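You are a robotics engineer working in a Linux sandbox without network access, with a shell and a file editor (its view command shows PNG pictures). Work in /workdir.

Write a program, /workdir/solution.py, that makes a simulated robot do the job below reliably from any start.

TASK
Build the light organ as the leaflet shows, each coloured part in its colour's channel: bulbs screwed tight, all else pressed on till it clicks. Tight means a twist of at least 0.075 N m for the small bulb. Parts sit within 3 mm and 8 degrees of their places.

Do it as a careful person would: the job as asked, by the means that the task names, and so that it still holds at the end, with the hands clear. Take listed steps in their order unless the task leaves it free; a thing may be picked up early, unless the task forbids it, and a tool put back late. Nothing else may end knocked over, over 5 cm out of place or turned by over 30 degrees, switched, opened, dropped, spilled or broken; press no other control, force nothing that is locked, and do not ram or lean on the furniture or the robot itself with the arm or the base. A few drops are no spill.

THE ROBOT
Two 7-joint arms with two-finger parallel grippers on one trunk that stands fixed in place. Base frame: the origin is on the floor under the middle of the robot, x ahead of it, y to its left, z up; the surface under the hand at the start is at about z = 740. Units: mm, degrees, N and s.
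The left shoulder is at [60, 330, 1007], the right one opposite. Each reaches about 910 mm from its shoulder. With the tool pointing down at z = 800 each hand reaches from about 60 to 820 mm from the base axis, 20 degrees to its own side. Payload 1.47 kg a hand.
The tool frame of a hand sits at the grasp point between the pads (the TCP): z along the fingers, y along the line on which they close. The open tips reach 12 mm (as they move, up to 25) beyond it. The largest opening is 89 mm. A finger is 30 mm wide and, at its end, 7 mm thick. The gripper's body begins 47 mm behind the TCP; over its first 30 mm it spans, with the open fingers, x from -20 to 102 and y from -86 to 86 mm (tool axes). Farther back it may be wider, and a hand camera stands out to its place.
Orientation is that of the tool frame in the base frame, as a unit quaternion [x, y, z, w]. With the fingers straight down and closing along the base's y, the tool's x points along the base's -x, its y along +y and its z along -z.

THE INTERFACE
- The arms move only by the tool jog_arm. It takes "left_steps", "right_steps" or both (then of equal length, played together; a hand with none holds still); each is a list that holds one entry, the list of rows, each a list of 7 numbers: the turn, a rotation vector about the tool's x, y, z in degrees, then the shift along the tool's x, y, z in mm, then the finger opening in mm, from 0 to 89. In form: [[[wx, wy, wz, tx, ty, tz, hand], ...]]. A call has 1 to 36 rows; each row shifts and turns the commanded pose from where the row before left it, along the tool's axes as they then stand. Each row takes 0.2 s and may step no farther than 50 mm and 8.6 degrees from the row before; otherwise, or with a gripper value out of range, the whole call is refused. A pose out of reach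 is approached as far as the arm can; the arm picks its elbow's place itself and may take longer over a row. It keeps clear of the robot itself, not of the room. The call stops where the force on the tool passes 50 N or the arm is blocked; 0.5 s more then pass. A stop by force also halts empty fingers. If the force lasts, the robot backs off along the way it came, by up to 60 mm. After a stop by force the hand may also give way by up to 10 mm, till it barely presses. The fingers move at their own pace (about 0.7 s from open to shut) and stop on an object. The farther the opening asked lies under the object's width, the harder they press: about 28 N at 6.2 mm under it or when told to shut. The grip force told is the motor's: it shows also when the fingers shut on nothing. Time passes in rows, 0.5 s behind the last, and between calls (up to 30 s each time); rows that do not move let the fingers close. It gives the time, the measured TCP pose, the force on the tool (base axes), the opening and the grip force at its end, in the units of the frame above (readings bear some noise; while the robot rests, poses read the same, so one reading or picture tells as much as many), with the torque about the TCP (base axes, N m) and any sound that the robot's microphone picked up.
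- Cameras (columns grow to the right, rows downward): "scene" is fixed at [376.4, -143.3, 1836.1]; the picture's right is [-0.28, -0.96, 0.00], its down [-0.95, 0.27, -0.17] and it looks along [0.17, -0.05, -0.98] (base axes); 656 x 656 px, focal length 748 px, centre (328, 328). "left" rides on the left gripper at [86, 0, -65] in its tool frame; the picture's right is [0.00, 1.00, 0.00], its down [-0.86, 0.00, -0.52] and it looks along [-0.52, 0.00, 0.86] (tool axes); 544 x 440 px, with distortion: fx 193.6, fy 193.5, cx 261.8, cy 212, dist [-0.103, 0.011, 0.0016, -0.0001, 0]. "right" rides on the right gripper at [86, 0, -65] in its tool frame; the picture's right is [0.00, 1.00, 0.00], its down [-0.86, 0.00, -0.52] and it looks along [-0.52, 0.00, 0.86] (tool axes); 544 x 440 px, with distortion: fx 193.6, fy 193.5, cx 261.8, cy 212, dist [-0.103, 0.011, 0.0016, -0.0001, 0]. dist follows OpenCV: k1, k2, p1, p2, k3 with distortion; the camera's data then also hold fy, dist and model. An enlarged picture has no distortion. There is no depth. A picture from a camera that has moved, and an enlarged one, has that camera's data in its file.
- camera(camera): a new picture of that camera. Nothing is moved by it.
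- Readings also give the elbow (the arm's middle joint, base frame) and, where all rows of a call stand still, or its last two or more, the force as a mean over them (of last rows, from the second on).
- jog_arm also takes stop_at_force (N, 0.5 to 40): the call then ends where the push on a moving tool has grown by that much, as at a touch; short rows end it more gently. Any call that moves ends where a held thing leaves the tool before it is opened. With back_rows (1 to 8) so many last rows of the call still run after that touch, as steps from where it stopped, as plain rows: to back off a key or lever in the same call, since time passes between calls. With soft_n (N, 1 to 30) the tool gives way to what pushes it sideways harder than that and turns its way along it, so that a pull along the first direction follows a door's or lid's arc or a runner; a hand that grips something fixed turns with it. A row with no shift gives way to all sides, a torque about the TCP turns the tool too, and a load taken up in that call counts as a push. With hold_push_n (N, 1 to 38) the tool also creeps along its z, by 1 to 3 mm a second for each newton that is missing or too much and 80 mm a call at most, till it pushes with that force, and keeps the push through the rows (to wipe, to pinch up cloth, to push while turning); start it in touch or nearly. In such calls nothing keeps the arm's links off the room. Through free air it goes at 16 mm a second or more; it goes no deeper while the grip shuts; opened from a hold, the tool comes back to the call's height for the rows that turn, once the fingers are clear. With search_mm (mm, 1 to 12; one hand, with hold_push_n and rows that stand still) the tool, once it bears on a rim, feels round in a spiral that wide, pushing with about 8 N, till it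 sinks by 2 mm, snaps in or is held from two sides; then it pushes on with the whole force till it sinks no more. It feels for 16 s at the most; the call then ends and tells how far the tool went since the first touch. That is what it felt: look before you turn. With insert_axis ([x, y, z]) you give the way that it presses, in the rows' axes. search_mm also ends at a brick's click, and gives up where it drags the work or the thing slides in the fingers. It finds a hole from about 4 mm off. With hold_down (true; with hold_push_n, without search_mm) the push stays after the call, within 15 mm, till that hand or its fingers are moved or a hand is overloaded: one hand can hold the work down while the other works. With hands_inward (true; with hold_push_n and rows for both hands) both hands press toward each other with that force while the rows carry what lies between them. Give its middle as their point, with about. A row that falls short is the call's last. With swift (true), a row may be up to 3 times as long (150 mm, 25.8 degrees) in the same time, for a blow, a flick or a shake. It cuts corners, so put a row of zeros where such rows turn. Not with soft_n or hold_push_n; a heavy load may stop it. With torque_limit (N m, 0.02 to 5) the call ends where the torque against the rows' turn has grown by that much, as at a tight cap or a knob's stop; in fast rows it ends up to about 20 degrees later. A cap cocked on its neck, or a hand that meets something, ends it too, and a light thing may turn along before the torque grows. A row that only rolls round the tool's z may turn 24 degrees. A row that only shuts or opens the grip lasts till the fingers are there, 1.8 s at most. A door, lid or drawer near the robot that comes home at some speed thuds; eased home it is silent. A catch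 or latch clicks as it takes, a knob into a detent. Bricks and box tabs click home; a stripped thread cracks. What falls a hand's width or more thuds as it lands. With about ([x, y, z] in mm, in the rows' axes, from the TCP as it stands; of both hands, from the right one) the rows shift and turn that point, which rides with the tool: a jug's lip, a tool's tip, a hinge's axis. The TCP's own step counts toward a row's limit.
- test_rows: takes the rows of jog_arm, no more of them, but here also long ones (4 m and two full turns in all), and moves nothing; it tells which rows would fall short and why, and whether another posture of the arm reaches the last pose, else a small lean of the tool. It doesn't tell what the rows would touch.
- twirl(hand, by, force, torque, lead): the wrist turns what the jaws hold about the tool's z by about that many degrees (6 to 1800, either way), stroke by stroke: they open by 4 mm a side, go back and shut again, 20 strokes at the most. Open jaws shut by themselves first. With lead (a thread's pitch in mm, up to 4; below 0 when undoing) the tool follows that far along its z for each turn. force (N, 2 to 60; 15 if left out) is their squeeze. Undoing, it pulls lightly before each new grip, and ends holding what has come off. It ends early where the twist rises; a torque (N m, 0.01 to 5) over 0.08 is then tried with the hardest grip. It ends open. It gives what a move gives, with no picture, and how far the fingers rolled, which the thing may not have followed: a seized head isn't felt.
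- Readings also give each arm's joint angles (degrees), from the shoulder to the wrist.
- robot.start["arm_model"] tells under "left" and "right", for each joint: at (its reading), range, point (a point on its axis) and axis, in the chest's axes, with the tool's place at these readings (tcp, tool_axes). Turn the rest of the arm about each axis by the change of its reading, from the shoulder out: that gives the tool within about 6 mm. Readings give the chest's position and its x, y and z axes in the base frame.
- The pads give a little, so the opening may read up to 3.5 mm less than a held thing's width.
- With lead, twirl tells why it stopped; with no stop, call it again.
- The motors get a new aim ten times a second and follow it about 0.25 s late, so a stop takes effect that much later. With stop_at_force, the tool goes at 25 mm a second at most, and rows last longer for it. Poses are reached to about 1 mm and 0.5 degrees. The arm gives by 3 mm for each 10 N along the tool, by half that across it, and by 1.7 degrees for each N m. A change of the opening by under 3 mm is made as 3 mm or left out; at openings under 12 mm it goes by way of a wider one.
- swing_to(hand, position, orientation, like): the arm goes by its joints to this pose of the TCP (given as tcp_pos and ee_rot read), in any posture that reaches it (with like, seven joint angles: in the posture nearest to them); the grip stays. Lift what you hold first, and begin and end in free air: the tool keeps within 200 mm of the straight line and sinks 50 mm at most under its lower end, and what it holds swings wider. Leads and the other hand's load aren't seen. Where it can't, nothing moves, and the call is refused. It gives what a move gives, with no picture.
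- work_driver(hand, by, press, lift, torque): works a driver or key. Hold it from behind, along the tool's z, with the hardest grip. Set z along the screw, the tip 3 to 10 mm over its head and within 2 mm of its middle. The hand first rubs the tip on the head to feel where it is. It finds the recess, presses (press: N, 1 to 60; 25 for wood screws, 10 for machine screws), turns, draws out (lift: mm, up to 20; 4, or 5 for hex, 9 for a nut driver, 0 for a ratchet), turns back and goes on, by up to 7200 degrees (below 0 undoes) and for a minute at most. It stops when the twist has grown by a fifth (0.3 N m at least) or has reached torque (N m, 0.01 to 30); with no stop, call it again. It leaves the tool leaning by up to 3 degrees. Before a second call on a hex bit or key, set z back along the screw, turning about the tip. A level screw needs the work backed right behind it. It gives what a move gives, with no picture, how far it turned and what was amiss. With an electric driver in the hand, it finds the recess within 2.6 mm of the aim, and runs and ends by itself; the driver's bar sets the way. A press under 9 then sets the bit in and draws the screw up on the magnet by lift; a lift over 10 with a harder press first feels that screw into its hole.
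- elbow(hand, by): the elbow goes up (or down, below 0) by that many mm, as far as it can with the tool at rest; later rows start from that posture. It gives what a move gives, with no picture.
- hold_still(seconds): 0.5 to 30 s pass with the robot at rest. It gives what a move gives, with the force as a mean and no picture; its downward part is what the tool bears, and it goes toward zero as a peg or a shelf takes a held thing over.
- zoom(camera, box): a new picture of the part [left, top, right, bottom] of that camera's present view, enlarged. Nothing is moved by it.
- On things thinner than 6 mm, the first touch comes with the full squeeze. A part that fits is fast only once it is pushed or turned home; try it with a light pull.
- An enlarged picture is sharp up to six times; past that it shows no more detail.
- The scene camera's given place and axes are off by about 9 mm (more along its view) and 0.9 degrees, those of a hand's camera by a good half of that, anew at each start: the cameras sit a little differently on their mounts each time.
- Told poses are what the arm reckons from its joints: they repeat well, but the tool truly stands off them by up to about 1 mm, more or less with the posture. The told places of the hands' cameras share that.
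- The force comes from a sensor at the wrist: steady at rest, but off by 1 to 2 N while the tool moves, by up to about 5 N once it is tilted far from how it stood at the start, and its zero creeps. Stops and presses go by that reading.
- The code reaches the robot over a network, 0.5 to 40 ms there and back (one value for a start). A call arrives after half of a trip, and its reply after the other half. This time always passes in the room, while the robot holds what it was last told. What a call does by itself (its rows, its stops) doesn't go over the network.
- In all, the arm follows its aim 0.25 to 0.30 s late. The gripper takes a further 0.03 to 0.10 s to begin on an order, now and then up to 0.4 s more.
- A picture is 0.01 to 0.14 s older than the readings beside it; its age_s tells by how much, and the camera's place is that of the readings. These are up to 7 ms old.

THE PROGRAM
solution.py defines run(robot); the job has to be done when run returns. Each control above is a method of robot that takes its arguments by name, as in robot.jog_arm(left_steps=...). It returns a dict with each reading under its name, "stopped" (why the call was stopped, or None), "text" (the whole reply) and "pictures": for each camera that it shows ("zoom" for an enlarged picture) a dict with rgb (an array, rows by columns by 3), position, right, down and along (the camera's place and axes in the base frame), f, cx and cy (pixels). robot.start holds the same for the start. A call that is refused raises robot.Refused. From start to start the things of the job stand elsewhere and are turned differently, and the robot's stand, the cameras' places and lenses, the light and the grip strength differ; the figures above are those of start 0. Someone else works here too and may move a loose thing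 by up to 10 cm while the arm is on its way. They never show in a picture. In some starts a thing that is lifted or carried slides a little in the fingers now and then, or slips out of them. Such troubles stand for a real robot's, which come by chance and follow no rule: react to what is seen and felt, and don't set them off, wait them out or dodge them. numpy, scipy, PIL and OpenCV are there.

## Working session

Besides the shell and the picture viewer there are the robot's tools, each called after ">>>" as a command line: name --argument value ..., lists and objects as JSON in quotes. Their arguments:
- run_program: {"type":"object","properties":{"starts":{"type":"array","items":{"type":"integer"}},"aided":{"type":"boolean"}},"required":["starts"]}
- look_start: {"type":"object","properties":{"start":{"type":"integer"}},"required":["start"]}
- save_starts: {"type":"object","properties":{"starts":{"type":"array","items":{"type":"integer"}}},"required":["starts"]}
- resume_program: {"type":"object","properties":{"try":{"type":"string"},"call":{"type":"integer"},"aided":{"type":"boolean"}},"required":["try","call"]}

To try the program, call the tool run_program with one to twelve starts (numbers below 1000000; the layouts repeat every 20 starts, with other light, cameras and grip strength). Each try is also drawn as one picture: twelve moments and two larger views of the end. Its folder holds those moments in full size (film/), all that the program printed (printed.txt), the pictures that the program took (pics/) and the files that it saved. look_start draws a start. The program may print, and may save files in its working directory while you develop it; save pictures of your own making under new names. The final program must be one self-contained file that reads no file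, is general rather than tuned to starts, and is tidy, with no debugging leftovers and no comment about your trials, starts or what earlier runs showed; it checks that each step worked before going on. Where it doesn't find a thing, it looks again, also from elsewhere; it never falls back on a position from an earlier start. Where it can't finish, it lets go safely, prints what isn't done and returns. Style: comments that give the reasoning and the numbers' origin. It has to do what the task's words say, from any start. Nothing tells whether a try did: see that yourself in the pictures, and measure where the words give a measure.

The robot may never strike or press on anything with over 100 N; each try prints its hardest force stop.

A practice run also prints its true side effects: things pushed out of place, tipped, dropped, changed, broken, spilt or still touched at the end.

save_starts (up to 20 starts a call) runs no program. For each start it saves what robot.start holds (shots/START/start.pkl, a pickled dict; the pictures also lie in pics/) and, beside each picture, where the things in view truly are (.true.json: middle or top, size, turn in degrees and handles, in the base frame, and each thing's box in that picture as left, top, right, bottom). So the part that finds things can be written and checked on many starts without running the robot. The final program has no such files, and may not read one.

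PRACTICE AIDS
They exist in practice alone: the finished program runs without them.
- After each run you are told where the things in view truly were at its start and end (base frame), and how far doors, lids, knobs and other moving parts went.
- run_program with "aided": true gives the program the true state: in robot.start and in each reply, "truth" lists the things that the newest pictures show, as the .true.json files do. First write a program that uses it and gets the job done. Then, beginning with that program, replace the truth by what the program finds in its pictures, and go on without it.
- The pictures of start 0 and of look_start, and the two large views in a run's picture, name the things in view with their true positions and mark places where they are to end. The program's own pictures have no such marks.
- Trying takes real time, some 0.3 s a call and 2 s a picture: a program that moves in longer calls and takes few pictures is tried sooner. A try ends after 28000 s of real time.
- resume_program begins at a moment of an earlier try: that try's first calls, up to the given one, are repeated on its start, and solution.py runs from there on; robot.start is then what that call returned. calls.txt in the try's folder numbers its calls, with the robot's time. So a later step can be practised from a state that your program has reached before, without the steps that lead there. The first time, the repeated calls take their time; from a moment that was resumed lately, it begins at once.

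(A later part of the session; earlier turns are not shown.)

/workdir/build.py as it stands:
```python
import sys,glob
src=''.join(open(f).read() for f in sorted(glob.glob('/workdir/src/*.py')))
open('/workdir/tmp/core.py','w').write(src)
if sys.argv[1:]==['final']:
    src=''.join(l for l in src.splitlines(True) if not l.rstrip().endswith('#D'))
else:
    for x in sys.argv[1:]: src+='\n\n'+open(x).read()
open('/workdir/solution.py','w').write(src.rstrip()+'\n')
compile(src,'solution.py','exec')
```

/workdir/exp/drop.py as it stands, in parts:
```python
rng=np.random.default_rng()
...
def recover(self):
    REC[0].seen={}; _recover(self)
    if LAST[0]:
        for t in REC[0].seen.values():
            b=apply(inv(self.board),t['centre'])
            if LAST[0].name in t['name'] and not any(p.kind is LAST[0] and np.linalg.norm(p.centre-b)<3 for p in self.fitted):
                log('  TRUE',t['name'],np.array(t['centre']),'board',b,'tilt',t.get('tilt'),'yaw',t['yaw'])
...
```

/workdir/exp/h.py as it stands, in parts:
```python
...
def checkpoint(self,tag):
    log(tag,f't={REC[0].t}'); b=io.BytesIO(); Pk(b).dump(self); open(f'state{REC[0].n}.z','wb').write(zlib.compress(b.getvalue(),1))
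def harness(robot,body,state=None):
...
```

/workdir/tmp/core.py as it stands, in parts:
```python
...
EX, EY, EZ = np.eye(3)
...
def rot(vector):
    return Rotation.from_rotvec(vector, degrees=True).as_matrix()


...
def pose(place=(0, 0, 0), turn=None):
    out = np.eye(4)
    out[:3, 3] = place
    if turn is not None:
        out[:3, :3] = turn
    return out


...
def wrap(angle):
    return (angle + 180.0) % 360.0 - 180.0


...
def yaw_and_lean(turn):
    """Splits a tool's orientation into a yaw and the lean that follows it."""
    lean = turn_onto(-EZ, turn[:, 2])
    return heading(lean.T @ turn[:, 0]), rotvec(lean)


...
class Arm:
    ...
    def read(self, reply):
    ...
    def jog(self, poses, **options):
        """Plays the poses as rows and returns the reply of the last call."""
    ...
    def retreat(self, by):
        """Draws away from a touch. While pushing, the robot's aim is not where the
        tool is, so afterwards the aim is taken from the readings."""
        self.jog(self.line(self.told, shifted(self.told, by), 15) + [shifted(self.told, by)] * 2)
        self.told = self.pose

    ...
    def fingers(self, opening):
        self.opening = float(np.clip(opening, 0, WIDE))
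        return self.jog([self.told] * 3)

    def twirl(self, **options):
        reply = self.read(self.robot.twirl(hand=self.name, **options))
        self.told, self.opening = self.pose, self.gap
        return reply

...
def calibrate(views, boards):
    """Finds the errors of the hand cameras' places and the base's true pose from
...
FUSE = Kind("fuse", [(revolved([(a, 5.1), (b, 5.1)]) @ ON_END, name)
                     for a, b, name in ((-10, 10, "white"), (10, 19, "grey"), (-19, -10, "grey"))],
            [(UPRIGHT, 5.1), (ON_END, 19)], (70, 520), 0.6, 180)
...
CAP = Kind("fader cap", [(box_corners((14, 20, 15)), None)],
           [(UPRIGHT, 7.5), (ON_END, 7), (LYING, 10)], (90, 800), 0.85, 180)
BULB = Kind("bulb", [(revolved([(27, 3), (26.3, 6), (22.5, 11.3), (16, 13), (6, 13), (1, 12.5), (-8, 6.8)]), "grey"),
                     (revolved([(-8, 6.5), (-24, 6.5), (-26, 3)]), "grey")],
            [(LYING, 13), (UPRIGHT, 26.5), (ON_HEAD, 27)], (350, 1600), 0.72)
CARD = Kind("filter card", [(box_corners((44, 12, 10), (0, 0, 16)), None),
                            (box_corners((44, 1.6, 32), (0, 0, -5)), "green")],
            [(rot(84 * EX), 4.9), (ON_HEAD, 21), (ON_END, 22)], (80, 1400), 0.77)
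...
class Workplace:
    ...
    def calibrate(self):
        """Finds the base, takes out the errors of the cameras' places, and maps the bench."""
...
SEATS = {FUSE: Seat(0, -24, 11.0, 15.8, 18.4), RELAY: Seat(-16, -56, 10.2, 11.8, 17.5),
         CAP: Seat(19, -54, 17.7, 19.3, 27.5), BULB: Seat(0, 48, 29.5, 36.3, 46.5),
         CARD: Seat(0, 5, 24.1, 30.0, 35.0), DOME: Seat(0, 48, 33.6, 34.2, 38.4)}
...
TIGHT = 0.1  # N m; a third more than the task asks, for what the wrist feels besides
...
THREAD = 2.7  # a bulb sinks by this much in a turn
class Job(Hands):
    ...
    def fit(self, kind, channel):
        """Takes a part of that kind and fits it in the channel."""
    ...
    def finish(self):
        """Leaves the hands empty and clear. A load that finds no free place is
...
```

View /workdir/runs/027_start1014/film.png

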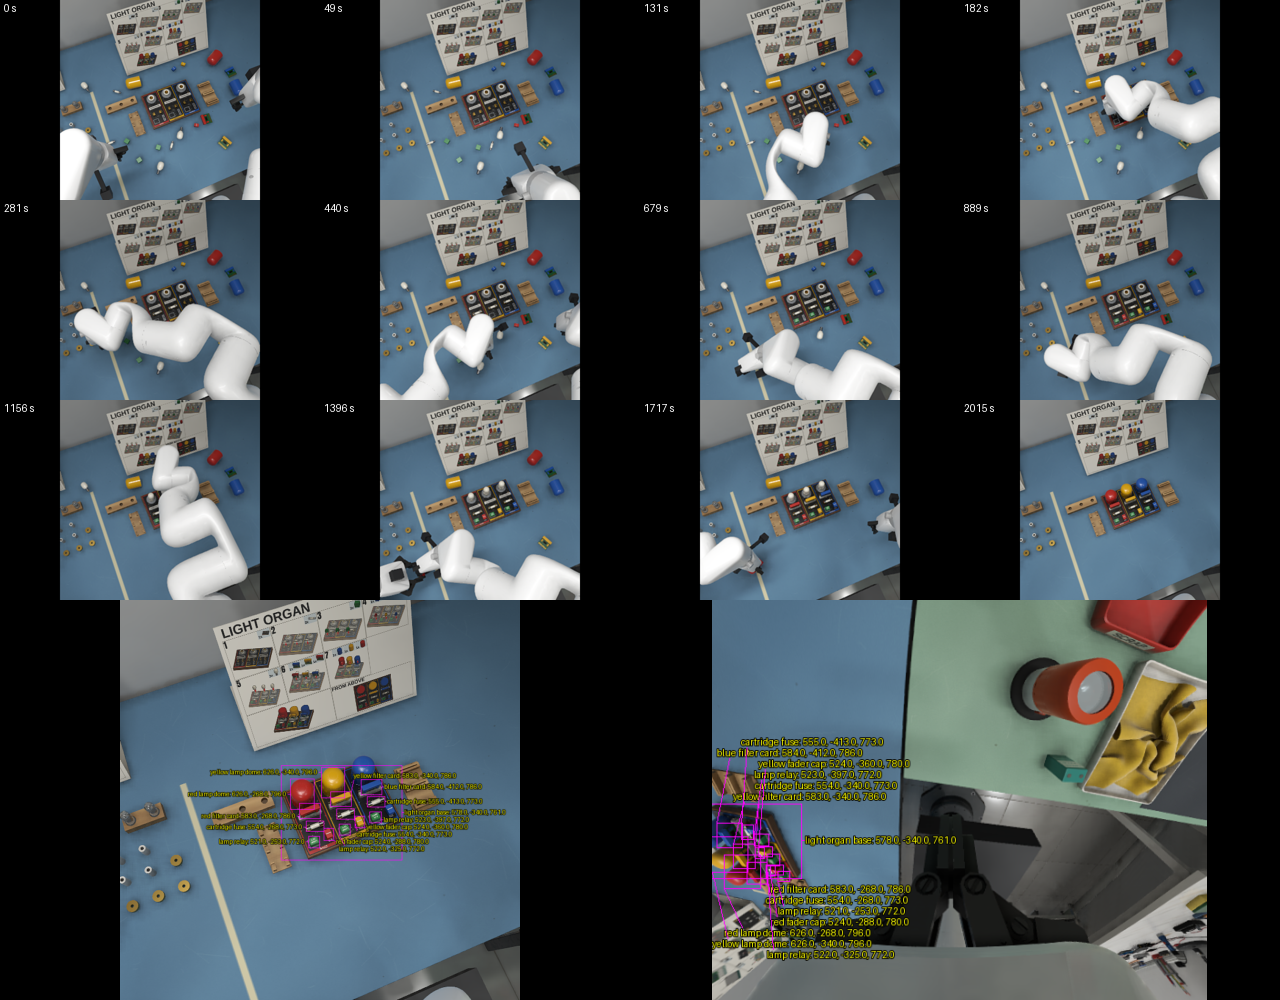

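```bash
cd /workdir && ls exp; cat exp/drop.py; cat > exp/res.py <<'E'
def run(robot):
    def body(job):
        for _ in range(4):
            if (FUSE,2) in job.done: break
            checkpoint(job,'fuse 2')
            try: job.fit(FUSE,2)
            except job.troubles as why:
                print('The fuse:',why); traceback.print_exc(file=sys.stdout); job.recover()
        job.finish()
    harness(robot,body,'/workdir/runs/026_start1014/state222.z')
E
python3 build.py exp/h.py exp/res.py
```

```text
collect.py
drop.py
e1.py
e2.py
e3.py
full.py
h.py
rng=np.random.default_rng()
BUDGET={(k,c):(2 if k in (CAP,CARD) else 1 if c==1 else 0) for k in SEATS for c in range(3)}
_approach=Job.approach; _recover=Job.recover; LAST=[None]
def approach(self,channel):
    R=self.right; kind=R.load.kind
    if BUDGET[kind,channel]<=0: return _approach(self,channel)
    BUDGET[kind,channel]-=1
    mode=rng.choice(['seat','base','rack','meet'],p=[.3,.4,.2,.1]); rim=SEATS[kind].rim
    self.make_way(R); t=self.tool_at(channel,rim+60); seat=self.seat(kind,channel)[:3,3]
    if mode=='seat':
        self.travel(R,t); R.move(self.tool_at(channel,rim+rng.choice([15,15,35,60])))
    if mode=='base':
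        p=apply(self.board,[rng.uniform(-110,110),rng.uniform(-80,80),0]); self.travel(R,shifted(t,(p-seat)*[1,1,0]+(45 if kind in (CARD,DOME) else 15)*EZ))
    if mode=='rack':
        cells=np.argwhere((self.fixed>0)&(self.fixed<=RACK_HEIGHT)); P=BENCH.place(cells[:,::-1])
        P=P[(np.linalg.norm(P-self.board[:2,3],axis=1)<300)&(P[:,1]<60)&(P[:,0]<700)&(P[:,0]>330)&(P[:,1]>-560)]
        for _ in range(20):
            g=shifted(t,np.r_[P[rng.integers(len(P))]-seat[:2],0]) if len(P) else t
            if R.posture(g) is not None: self.travel(R,g); break
    c=apply(R.pose,R.load.centre); LAST[0]=kind
    R.load=None; R.fingers(R.gap+10); R.fingers(0)
    raise Setback(f'INJECTED {mode} at {c.round()} on board {apply(inv(self.board),c).round()}')
def recover(self):
    REC[0].seen={}; _recover(self)
    if LAST[0]:
        for t in REC[0].seen.values():
            b=apply(inv(self.board),t['centre'])
            if LAST[0].name in t['name'] and not any(p.kind is LAST[0] and np.linalg.norm(p.centre-b)<3 for p in self.fitted):
                log('  TRUE',t['name'],np.array(t['centre']),'board',b,'tilt',t.get('tilt'),'yaw',t['yaw'])
Job.approach=approach; Job.recover=recover
def run(robot):
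    def body(job):
        Job.missing=lambda self,kinds: []
        for step in (job.build,job.finish):
            try: step()
            except job.troubles as why: print('Stopped',why); traceback.print_exc(file=sys.stdout)
        print('MISSING',[(k.name,c) for k in SEATS for c in range(3) if (k,c) not in job.done])
    harness(robot,body)
```

>>> resume_program --try "026_start1014" --call 222

```text
start 1014: the program ran to its end; ended at 537 s after 114 calls; force stops 0; side effects: none; picture: runs/028_start1014/film.png
truly, at the start (base frame, mm): light organ base middle [578.0, -340.0, 761.0], turned -90.0 degrees; red filter card middle [455.0, -461.0, 745.0], turned 175.0 degrees; cartridge fuse middle [404.0, -273.0, 745.0], turned 142.0 degrees; lamp relay middle [493.0, -104.0, 748.0], turned 127.0 degrees; red fader cap middle [445.0, -407.0, 747.0], turned -30.0 degrees; small bulb middle [337.0, -191.0, 753.0], turned 138.0 degrees; red lamp dome middle [706.0, -618.0, 765.0], turned 118.0 degrees; yellow filter card middle [331.0, -487.0, 745.0], turned 24.0 degrees; cartridge fuse middle [726.0, -136.0, 745.0], turned -130.0 degrees; lamp relay middle [399.0, -125.0, 748.0], turned 13.0 degrees; yellow fader cap middle [740.0, -474.0, 747.0], turned 135.0 degrees; small bulb middle [798.0, -10.0, 753.0], turned -162.0 degrees; yellow lamp dome middle [731.0, -219.0, 765.0], turned -100.0 degrees; blue filter card middle [619.0, -666.0, 745.0], turned 95.0 degrees; cartridge fuse middle [513.0, -38.0, 745.0], turned -90.0 degrees; lamp relay middle [418.0, -218.0, 748.0], turned 51.0 degrees
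truly, at the end (base frame, mm): light organ base middle [578.0, -340.0, 761.0], turned -90.0 degrees; red filter card middle [455.0, -461.0, 745.0], turned 175.0 degrees; cartridge fuse middle [554.0, -267.0, 776.0], turned 88.0 degrees; lamp relay middle [493.0, -104.0, 748.0], turned 127.0 degrees; red fader cap middle [445.0, -407.0, 747.0], turned -30.0 degrees; small bulb middle [337.0, -191.0, 753.0], turned 138.0 degrees; red lamp dome middle [706.0, -618.0, 765.0], turned 118.0 degrees; yellow filter card middle [331.0, -487.0, 745.0], turned 24.0 degrees; cartridge fuse middle [554.0, -412.0, 773.0], turned -90.0 degrees; lamp relay middle [399.0, -125.0, 748.0], turned 13.0 degrees; yellow fader cap middle [740.0, -474.0, 747.0], turned 135.0 degrees; small bulb middle [798.0, -10.0, 753.0], turned -162.0 degrees; yellow lamp dome middle [761.0, -147.0, 765.0], turned 141.0 degrees; blue filter card middle [619.0, -666.0, 745.0], turned 95.0 degrees; cartridge fuse middle [555.0, -338.0, 778.0], turned -94.0 degrees; lamp relay middle [418.0, -218.0, 748.0], turned 51.0 degrees
```

```bash
cd /workdir && cat runs/028_start1014/log.txt | cut -c1-200; ls runs/026_start1014/ runs/026_start1014/film | grep -v "^n0"; cat runs/028_start1014/printed.txt | head; sed -n '160,185p' runs/026_start1014/calls.txt | tr '\n' ';'; echo;  sed -n '160,185p' runs/028_start1014/calls.txt| tr '\n' ';'
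```

```text
fuse 2 t=0 @222
  candidates 726,-136:0.88 519,206:0.59 645,148:0.25 645,93:0.19 595,148:0.16 739,48:0.47 @222
  ROUND -56.83 -148.18 29.86 0 @223
  aside 0.41 0.27 [-0.0 -0.0 1.0] 0.42 [-0.7 -0.7 2.8] @229
  fetch right 0 skew 0 play 5 clash 0 @230
  sweep 24 @294
  survey 1 [0.1 0.6 0.4] @294
  candidates 422,-22:0.88 618,421:0.24 645,148:0.23 645,89:0.24 465,-27:0.54 621,-24:0.54 595,92:0.15 @294
  board 0.81 [0.5 0.2 0.1] 0.04 @304
  board 0.78 [0.1 -0.1 0.4] -0.02 @307
  load r by r 0.81 [1.0 0.2 1.1] [0.4 0.0 -0.3] @308
   over [0.4 0.8] 22.35 [0.0 0.0 0.0] @312
   light [0.4 -0.2] 15.45 [-1.3 0.8 7.5] @317
   held False [0.3 -0.2] 15.45 [-0.7 0.5 2.4] @320
   press 4.34 -> -0.76 at 13.6 True @330
END t=536.6 @336
runs/026_start1014/:
calls.txt
film
film.png
log.txt
notes.pkl
pics
printed.txt
solution.py
state136.z
state185.z
state222.z
state287.z
state358.z
state420.z
state490.z
state608.z
state74.z

runs/026_start1014/film:
00_0s.png
01_38s.png
02_62s.png
03_130s.png
04_164s.png
05_254s.png
06_319s.png
07_454s.png
08_564s.png
09_777s.png
10_910s.png
11_1039s.png
160 269.4 s jog_arm;161 270.5 s jog_arm;162 270.5 s zoom;163 270.6 s zoom;164 271.9 s jog_arm;165 273.1 s jog_arm;166 274.8 s jog_arm;167 275.9 s jog_arm;168 277.1 s jog_arm;169 278.3 s jog_arm;170 279.6 s jog_arm;171 280.8 s jog_arm;172 282.1 s jog_arm;173 283.7 s jog_arm;174 285.3 s jog_arm;175 286.5 s jog_arm;176 288.5 s jog_arm;177 289.7 s jog_arm;178 290.9 s jog_arm;179 292.1 s jog_arm;180 293.3 s jog_arm;181 294.4 s jog_arm;182 295.6 s jog_arm;183 296.8 s jog_arm;184 298.4 s jog_arm;185 298.4 s zoom;
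160 272.1 s jog_arm;161 273.3 s jog_arm;162 273.3 s zoom;163 273.4 s zoom;164 274.7 s jog_arm;165 275.9 s jog_arm;166 277.4 s jog_arm;167 278.6 s jog_arm;168 279.8 s jog_arm;169 280.9 s jog_arm;170 282.1 s jog_arm;171 283.3 s jog_arm;172 284.7 s jog_arm;173 286.2 s jog_arm;174 287.8 s jog_arm;175 289.0 s jog_arm;176 291.1 s jog_arm;177 292.3 s jog_arm;178 293.4 s jog_arm;179 294.6 s jog_arm;180 295.8 s jog_arm;181 297.0 s jog_arm;182 298.2 s jog_arm;183 299.4 s jog_arm;184 300.9 s jog_arm;185 300.9 s zoom;
```

```bash
cd /workdir && python3 - <<'E'
import cv2,numpy as np
a=cv2.imread('runs/026_start1014/film.png'); print(a.shape)
c=cv2.resize(a[660:880,140:520],None,fx=2.6,fy=2.6,interpolation=cv2.INTER_CUBIC)
ims=[cv2.resize(cv2.imread(f'runs/{r}/n{n:04d}.jpg'),(247,247)) for r,n in (('026_start1014',185),('026_start1014',222),('028_start1014',226),('028_start1014',229))if cv2.imread(f'runs/{r}/n{n:04d}.jpg') is not None]
b=np.hstack(ims); b=np.pad(b,((0,0),(0,c.shape[1]-b.shape[1]),(0,0)))
cv2.imwrite('tmp/a.png',np.vstack([c,b]))
E
ls runs/028_start1014 | tr '\n' ' '; cat runs/026_start1014/printed.txt | head -5
```

```text
(1000, 1280, 3)
calls.txt film film.png log.txt n0226.jpg n0229.jpg n0296.jpg n0308.jpg n0335.jpg notes.pkl pics printed.txt solution.py state222.z 
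```

View /workdir/tmp/a.png

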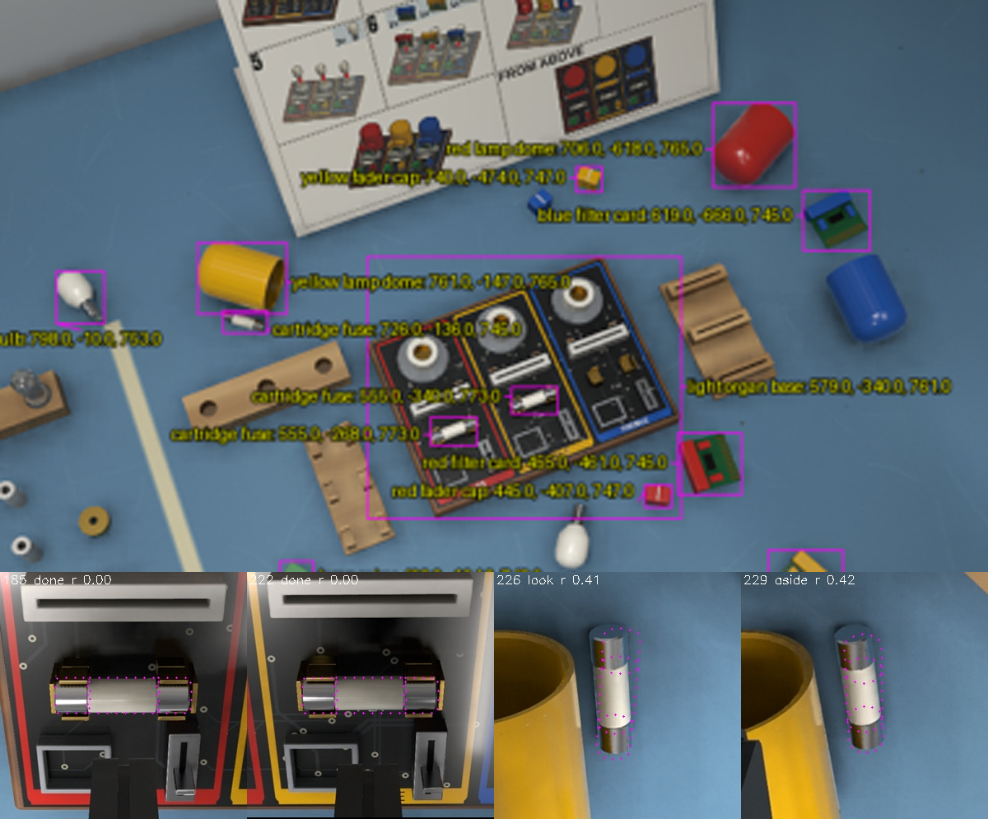

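```bash
cd /workdir && sed -i "s/    def body(job):/    def body(job):\n        job.doubts.append(job.doubts[0].copy())/" exp/res.py && python3 build.py exp/h.py exp/res.py
```

```text
(no output)
```

>>> resume_program --try "026_start1014" --call 222

```text
start 1014: the program ran to its end; ended at 436 s after 53 calls; force stops 0; side effects: none; picture: runs/029_start1014/film.png
truly, at the start (base frame, mm): light organ base middle [578.0, -340.0, 761.0], turned -90.0 degrees; red filter card middle [455.0, -461.0, 745.0], turned 175.0 degrees; cartridge fuse middle [404.0, -273.0, 745.0], turned 142.0 degrees; lamp relay middle [493.0, -104.0, 748.0], turned 127.0 degrees; red fader cap middle [445.0, -407.0, 747.0], turned -30.0 degrees; small bulb middle [337.0, -191.0, 753.0], turned 138.0 degrees; red lamp dome middle [706.0, -618.0, 765.0], turned 118.0 degrees; yellow filter card middle [331.0, -487.0, 745.0], turned 24.0 degrees; cartridge fuse middle [726.0, -136.0, 745.0], turned -130.0 degrees; lamp relay middle [399.0, -125.0, 748.0], turned 13.0 degrees; yellow fader cap middle [740.0, -474.0, 747.0], turned 135.0 degrees; small bulb middle [798.0, -10.0, 753.0], turned -162.0 degrees; yellow lamp dome middle [731.0, -219.0, 765.0], turned -100.0 degrees; blue filter card middle [619.0, -666.0, 745.0], turned 95.0 degrees; cartridge fuse middle [513.0, -38.0, 745.0], turned -90.0 degrees; lamp relay middle [418.0, -218.0, 748.0], turned 51.0 degrees
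truly, at the end (base frame, mm): light organ base middle [578.0, -340.0, 761.0], turned -90.0 degrees; red filter card middle [455.0, -461.0, 745.0], turned 175.0 degrees; cartridge fuse middle [555.0, -267.0, 776.0], turned 89.0 degrees; lamp relay middle [493.0, -104.0, 748.0], turned 127.0 degrees; red fader cap middle [445.0, -407.0, 747.0], turned -30.0 degrees; small bulb middle [337.0, -191.0, 753.0], turned 138.0 degrees; red lamp dome middle [706.0, -618.0, 765.0], turned 118.0 degrees; yellow filter card middle [331.0, -487.0, 745.0], turned 24.0 degrees; cartridge fuse middle [555.0, -412.0, 773.0], turned -90.0 degrees; lamp relay middle [399.0, -125.0, 748.0], turned 13.0 degrees; yellow fader cap middle [740.0, -474.0, 747.0], turned 135.0 degrees; small bulb middle [798.0, -10.0, 753.0], turned -162.0 degrees; yellow lamp dome middle [422.0, -19.0, 765.0], turned 140.0 degrees; blue filter card middle [619.0, -666.0, 745.0], turned 95.0 degrees; cartridge fuse middle [556.0, -338.0, 778.0], turned -94.0 degrees; lamp relay middle [418.0, -218.0, 748.0], turned 51.0 degrees
```

```bash
cd /workdir && cat runs/029_start1014/log.txt | cut -c1-200
```

```text
fuse 2 t=0 @222
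  candidates 726,-136:0.81 519,206:0.59 645,148:0.25 645,93:0.19 595,148:0.16 739,48:0.47 @222
  CLEAR ROUND yellow dome @222
  fetch right 10 skew 0 play 5 clash 0 @225
  board 0.81 [-0.0 0.3 0.2] 0.03 @243
  board 0.76 [-0.1 -0.1 0.3] -0.01 @246
  load r by r 0.73 [1.3 -0.3 1.3] [-0.1 -0.0 -0.0] @247
   over [0.5 0.0] 22.45 [0.0 0.0 0.0] @251
   light [1.0 0.2] 15.45 [-0.3 -0.5 7.6] @256
   held False [1.1 0.2] 15.45 [-0.6 0.1 2.4] @259
   press 4.04 -> -0.16 at 13.2 True @269
END t=436.4 @275
```

```bash
cd /workdir && cat > exp/tq.py <<'E'
_screw=Job.screw_in
def screw_in(self,part):
    R=self.right
    for _ in range(4):
        reply=R.twirl(by=1800,force=20,torque=TIGHT,lead=THREAD); print(reply['text'][:420].replace('\n',' | ') if len(self.done)==0 else (reply.get('fingers rolled'),reply['stopped']))
        if 'twist' in str(reply['stopped']): break
    R.jog([R.told]*3); t0=R.torque[2]; R.fingers(0); R.jog([R.told]*3); y0=yaw_and_lean(R.pose[:3,:3])[0]
    print('gripped',R.gap,R.torque[2]-t0)
    sign=-1 if len(self.done)==1 else 1; out=[]
    for k in range(24):
        R.jog([R.told@pose(turn=rot(sign*(0.5 if k<12 else 1.5)*EZ))]*3)
        out.append((round(float(wrap(y0-yaw_and_lean(R.pose[:3,:3])[0])),1),round(float(R.torque[2]-t0),3)))
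        if abs(R.torque[2]-t0)>0.16: break
    print('CURVE',sign,out)
    R.fingers(R.gap+10); R.retreat(45*EZ); return True
Job.screw_in=screw_in
def run(robot):
    def body(job):
        job.calibrate()
        for ch in range(2):
            for _ in range(2):
                if (BULB,ch) in job.done: break
                try: job.fit(BULB,ch)
                except job.troubles as why: print('The bulb:',why); job.recover()
        job.finish()
    harness(robot,body)
E
python3 build.py exp/h.py exp/tq.py
```

```text
(no output)
```

>>> run_program --starts '[2,5,8]'

```text
start 2: the program ran to its end; ended at 471 s after 222 calls; force stops 0; side effects: none; picture: runs/030_start2/film.png
truly, at the start (base frame, mm): light organ base middle [578.0, -240.0, 761.0], turned -90.0 degrees; red filter card middle [759.0, -412.0, 745.0], turned 55.0 degrees; cartridge fuse middle [432.0, -156.0, 745.0], turned 101.0 degrees; lamp relay middle [773.0, 77.0, 748.0], turned 90.0 degrees; red fader cap middle [700.0, -251.0, 747.0], turned 149.0 degrees; small bulb middle [354.0, 95.0, 753.0], turned -96.0 degrees; red lamp dome middle [492.0, -540.0, 765.0], turned -72.0 degrees; yellow filter card middle [721.0, -515.0, 745.0], turned -155.0 degrees; cartridge fuse middle [725.0, -323.0, 745.0], turned -107.0 degrees; lamp relay middle [769.0, -205.0, 748.0], turned -141.0 degrees; yellow fader cap middle [770.0, -323.0, 747.0], turned -40.0 degrees; small bulb middle [696.0, -201.0, 753.0], turned -158.0 degrees; yellow lamp dome middle [621.0, -544.0, 765.0], turned -70.0 degrees; blue filter card middle [352.0, -353.0, 745.0], turned 179.0 degrees; cartridge fuse middle [603.0, -107.0, 745.0], turned 8.0 degrees; lamp relay middle [387.0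, -117.0, 748.0], turned 24.0 degrees
truly, at the end (base frame, mm): light organ base middle [577.0, -240.0, 761.0], turned -90.0 degrees; red filter card middle [759.0, -412.0, 745.0], turned 55.0 degrees; cartridge fuse middle [432.0, -156.0, 745.0], turned 101.0 degrees; lamp relay middle [773.0, 77.0, 748.0], turned 90.0 degrees; red fader cap middle [700.0, -251.0, 747.0], turned 149.0 degrees; small bulb middle [625.0, -168.0, 791.0], turned -91.0 degrees; red lamp dome middle [492.0, -540.0, 765.0], turned -72.0 degrees; yellow filter card middle [721.0, -515.0, 745.0], turned -155.0 degrees; cartridge fuse middle [725.0, -323.0, 745.0], turned -107.0 degrees; lamp relay middle [769.0, -205.0, 748.0], turned -141.0 degrees; yellow fader cap middle [770.0, -323.0, 747.0], turned -40.0 degrees; small bulb middle [625.0, -240.0, 792.0], turned -52.0 degrees; yellow lamp dome middle [621.0, -544.0, 765.0], turned -70.0 degrees; blue filter card middle [352.0, -353.0, 745.0], turned 179.0 degrees; cartridge fuse middle [603.0, -107.0, 745.0], turned 8.0 degrees; lamp relay middle [387.0, -117.0, 748.0], turned 24.0 degrees

start 5: the program ran to its end; ended at 466 s after 219 calls; force stops 0; side effects: none; picture: runs/030_start5/film.png
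truly, at the start (base frame, mm): light organ base middle [546.0, -236.0, 761.0], turned -90.0 degrees; red filter card middle [492.0, -500.0, 745.0], turned -162.0 degrees; cartridge fuse middle [773.0, -73.0, 745.0], turned 158.0 degrees; lamp relay middle [565.0, 6.0, 748.0], turned -151.0 degrees; red fader cap middle [547.0, -540.0, 747.0], turned -154.0 degrees; small bulb middle [352.0, -52.0, 753.0], turned -133.0 degrees; red lamp dome middle [681.0, -592.0, 765.0], turned -73.0 degrees; yellow filter card middle [410.0, -288.0, 745.0], turned -56.0 degrees; cartridge fuse middle [547.0, 53.0, 745.0], turned -38.0 degrees; lamp relay middle [349.0, -140.0, 748.0], turned 142.0 degrees; yellow fader cap middle [686.0, -312.0, 747.0], turned 172.0 degrees; small bulb middle [466.0, 37.0, 753.0], turned -65.0 degrees; yellow lamp dome middle [764.0, -345.0, 765.0], turned -81.0 degrees; blue filter card middle [718.0, -426.0, 745.0], turned 164.0 degrees; cartridge fuse middle [712.0, -31.0, 745.0], turned 177.0 degrees; lamp relay middle [407.0, -107.0, 748.0], turned -89.0 degrees
truly, at the end (base frame, mm): light organ base middle [545.0, -235.0, 761.0], turned -89.0 degrees; red filter card middle [492.0, -500.0, 745.0], turned -162.0 degrees; cartridge fuse middle [773.0, -73.0, 745.0], turned 158.0 degrees; lamp relay middle [565.0, 6.0, 748.0], turned -151.0 degrees; red fader cap middle [547.0, -540.0, 747.0], turned -154.0 degrees; small bulb middle [593.0, -235.0, 792.0], turned -60.0 degrees; red lamp dome middle [681.0, -592.0, 765.0], turned -73.0 degrees; yellow filter card middle [410.0, -288.0, 745.0], turned -56.0 degrees; cartridge fuse middle [547.0, 53.0, 745.0], turned -38.0 degrees; lamp relay middle [349.0, -140.0, 748.0], turned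 142.0 degrees; yellow fader cap middle [686.0, -312.0, 747.0], turned 172.0 degrees; small bulb middle [466.0, 37.0, 753.0], turned -65.0 degrees; yellow lamp dome middle [764.0, -345.0, 765.0], turned -81.0 degrees; blue filter card middle [718.0, -426.0, 745.0], turned 164.0 degrees; cartridge fuse middle [712.0, -31.0, 745.0], turned 177.0 degrees; lamp relay middle [407.0, -107.0, 748.0], turned -89.0 degrees

start 8: the program ran to its end; ended at 483 s after 230 calls; force stops 0; side effects: none; picture: runs/030_start8/film.png
truly, at the start (base frame, mm): light organ base middle [578.0, -240.0, 761.0], turned -90.0 degrees; red filter card middle [440.0, -205.0, 745.0], turned -39.0 degrees; cartridge fuse middle [416.0, -71.0, 745.0], turned 118.0 degrees; lamp relay middle [585.0, 0.0, 748.0], turned 77.0 degrees; red fader cap middle [446.0, -378.0, 747.0], turned -95.0 degrees; small bulb middle [745.0, -110.0, 753.0], turned -3.0 degrees; red lamp dome middle [684.0, -581.0, 765.0], turned 74.0 degrees; yellow filter card middle [461.0, -309.0, 745.0], turned 53.0 degrees; cartridge fuse middle [513.0, 36.0, 745.0], turned 73.0 degrees; lamp relay middle [731.0, -314.0, 748.0], turned -116.0 degrees; yellow fader cap middle [343.0, -346.0, 747.0], turned -115.0 degrees; small bulb middle [775.0, 51.0, 753.0], turned -20.0 degrees; yellow lamp dome middle [723.0, -464.0, 765.0], turned 145.0 degrees; blue filter card middle [771.0, -245.0, 745.0], turned 52.0 degrees; cartridge fuse middle [362.0, -178.0, 745.0], turned 166.0 degrees; lamp relay middle [736.0, -171.0, 748.0], turned 18.0 degrees
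truly, at the end (base frame, mm): light organ base middle [577.0, -240.0, 761.0], turned -90.0 degrees; red filter card middle [440.0, -205.0, 745.0], turned -39.0 degrees; cartridge fuse middle [416.0, -71.0, 745.0], turned 118.0 degrees; lamp relay middle [585.0, 0.0, 748.0], turned 77.0 degrees; red fader cap middle [446.0, -378.0, 747.0], turned -95.0 degrees; small bulb middle [745.0, -110.0, 753.0], turned -3.0 degrees; red lamp dome middle [684.0, -581.0, 765.0], turned 74.0 degrees; yellow filter card middle [461.0, -309.0, 745.0], turned 53.0 degrees; cartridge fuse middle [513.0, 36.0, 745.0], turned 73.0 degrees; lamp relay middle [731.0, -314.0, 748.0], turned -116.0 degrees; yellow fader cap middle [343.0, -346.0, 747.0], turned -115.0 degrees; small bulb middle [625.0, -240.0, 792.0], turned -72.0 degrees; yellow lamp dome middle [723.0, -464.0, 765.0], turned 145.0 degrees; blue filter card middle [771.0, -245.0, 745.0], turned 52.0 degrees; cartridge fuse middle [362.0, -178.0, 745.0], turned 166.0 degrees; lamp relay middle [736.0, -171.0, 748.0], turned 18.0 degrees
```

```bash
cd /workdir && grep -h -v -E "^  (cal|spread|board|sweep|load|stock| )" runs/030_start*/log.txt | cut -c1-600
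```

```text
  candidates 353,95:1.00 695,-201:0.95 724,-105:0.89 @74
time: 244.3 | left_tcp_pos: [330.9, 330.5, 929.8] | left_ee_rot: [1.0, 0.0, 0.002, 0.002] | left_wrist_force: [-0.1, 0.0, -0.2] | left_mean force: [-0.13, -0.1, -0.15] | left_ft_torque: [0.01, -0.02, -0.01] | left_finger_gap: 26.1 | left_grip_force: 0.0 | left_joint angles: [-0.8, -39.3, 0.6, 157.0, 0.6, 62.2, -0.7] | left_elbow: [-84.8, 327.0, 1266.9] | right_tcp_pos: [625.8, -168.9, 820.7] | right_ee_rot: [-0.553, 0.833, 0.007, -0.007] | 
gripped 26.1 0.0
CURVE 1 [(0.3, 0.1), (0.8, 0.11), (1.1, 0.08), (1.8, 0.11), (2.2, 0.13), (2.9, 0.12), (3.1, 0.11), (3.7, 0.13), (4.2, 0.14), (4.6, 0.1), (5.3, 0.1), (5.8, 0.1), (7.3, 0.12), (8.6, 0.12), (9.9, 0.29)]
  candidates 695,-201:0.95 724,-105:0.89 @132
  fetch right 0 skew 0 play 5 clash 0 @134
(848.0, 'the twist at the wrist rose to the torque asked for')
gripped 26.1 0.0
CURVE -1 [(-0.4, -0.12), (-1.1, -0.03), (-1.4, -0.14), (-1.9, -0.13), (-2.6, -0.13), (-3.0, -0.13), (-3.3, -0.13), (-4.2, -0.1), (-4.5, -0.11), (-4.8, -0.11), (-5.6, -0.11), (-6.0, -0.1), (-7.3, -0.09), (-9.3, -0.09), (-10.6, -0.07), (-12.2, -0.06), (-13.5, -0.08), (-15.0, -0.06), (-16.6, -0.04), (-18.0, -0.03), (-19.7, -0.03), (-21.2, -0.03), (-22.8, -0.02), (-24.4, -0.01)]
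END t=471.4 @222
  candidates 715,26:0.97 352,-50:0.92 466,39:0.83 @74
  fetch right 20 skew 0 play 5 clash 0 @76
time: 278.6 | left_tcp_pos: [330.3, 330.2, 930.1] | left_ee_rot: [1.0, 0.001, -0.002, 0.003] | left_wrist_force: [-0.2, 0.2, -0.5] | left_mean force: [-0.02, 0.19, -0.44] | left_ft_torque: [-0.03, -0.04, 0.01] | left_finger_gap: 24.8 | left_grip_force: 0.0 | left_joint angles: [-26.7, -42.8, 24.1, 156.2, 18.0, 65.3, -16.2] | left_elbow: [-77.0, 236.9, 1255.0] | right_tcp_pos: [592.6, -163.2, 814.4] | right_ee_rot: [0.849, 0.529, 0.003, 0.
gripped 25.6 0.0
CURVE 1 [(0.4, 0.1), (0.5, 0.12), (1.0, 0.12), (1.7, 0.12), (2.0, 0.12), (2.5, 0.13), (3.3, 0.03), (3.6, 0.11), (4.0, 0.13), (4.7, 0.14), (5.2, 0.14), (5.7, 0.13), (7.0, 0.14), (8.8, 0.14), (10.1, 0.15), (11.2, 0.4)]
  candidates 352,-50:0.92 466,39:0.83 @149
(850.0, 'the twist at the wrist rose to the torque asked for')
gripped 25.6 -0.01
CURVE -1 [(-0.3, -0.13), (-0.8, -0.14), (-1.2, -0.14), (-1.8, -0.13), (-2.2, -0.12), (-2.9, -0.13), (-3.3, -0.13), (-3.9, -0.12), (-4.5, -0.11), (-5.0, -0.12), (-5.3, -0.12), (-5.8, -0.1), (-7.5, -0.09), (-8.9, -0.08), (-10.6, -0.08), (-12.0, -0.07), (-13.3, -0.08), (-14.8, -0.06), (-16.4, -0.05), (-17.8, -0.04), (-19.4, -0.05), (-21.0, -0.03), (-22.4, -0.02), (-24.2, -0.01)]
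END t=466.1 @219
  candidates 771,-43:0.96 774,51:0.92 745,-110:0.90 @74
  fetch right 20 skew 0 play 5 clash 0 @76
time: 269.5 | left_tcp_pos: [329.7, 329.6, 929.0] | left_ee_rot: [1.0, 0.003, 0.002, -0.001] | left_wrist_force: [0.0, -0.1, -0.5] | left_mean force: [0.0, -0.1, -0.38] | left_ft_torque: [0.02, -0.01, 0.0] | left_finger_gap: 24.7 | left_grip_force: 0.1 | left_joint angles: [-125.9, 57.7, 134.3, 154.5, -38.6, 76.8, 36.0] | left_elbow: [-43.0, 537.1, 1194.9] | right_tcp_pos: [625.2, -166.3, 814.7] | right_ee_rot: [-0.564, 0.826, -0.001, -0.
gripped 25.5 0.0
CURVE 1 [(0.0, 0.0), (0.6, 0.13), (0.9, 0.12), (1.5, 0.12), (1.9, 0.11), (2.6, 0.13), (3.0, 0.14), (3.4, 0.13), (4.1, 0.13), (4.5, 0.14), (4.9, 0.14), (5.6, 0.13), (7.0, 0.13), (8.5, 0.12), (9.6, 0.49)]
  candidates 774,51:0.92 745,-110:0.90 @147
  fetch left 20 skew 0 play 5 clash 0 @150
(851.0, 'the twist at the wrist rose to the torque asked for')
gripped 25.5 0.0
CURVE -1 [(0.0, 0.0), (-0.4, -0.13), (-1.0, -0.12), (-1.4, -0.13), (-2.1, -0.13), (-2.5, -0.12), (-3.1, -0.11), (-3.5, -0.12), (-3.9, -0.11), (-4.6, -0.11), (-5.0, -0.1), (-5.5, -0.1), (-7.0, -0.08), (-8.7, -0.08), (-10.2, -0.09), (-11.6, -0.06), (-13.3, -0.05), (-14.7, -0.06), (-16.1, -0.04), (-17.8, -0.02), (-19.0, -0.03), (-20.7, -0.02), (-22.2, -0.01), (-23.5, 0.0)]
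END t=483.0 @230
```

```bash
cd /workdir && cp -r src tmp/src_v7 && python3 - <<'E'
s=open('exp/drop.py').read()
s=s.replace("BUDGET={(k,c):(2 if k in (CAP,CARD) else 1 if c==1 else 0) for k in SEATS for c in range(3)}","PICK={k:rng.integers(3) for k in SEATS}\nBUDGET={(k,c):int(c==PICK[k]) for k in SEATS for c in range(3)}")
open('exp/drop.py','w').write(s)
E
python3 build.py exp/h.py exp/drop.py
```

```text
(no output)
```

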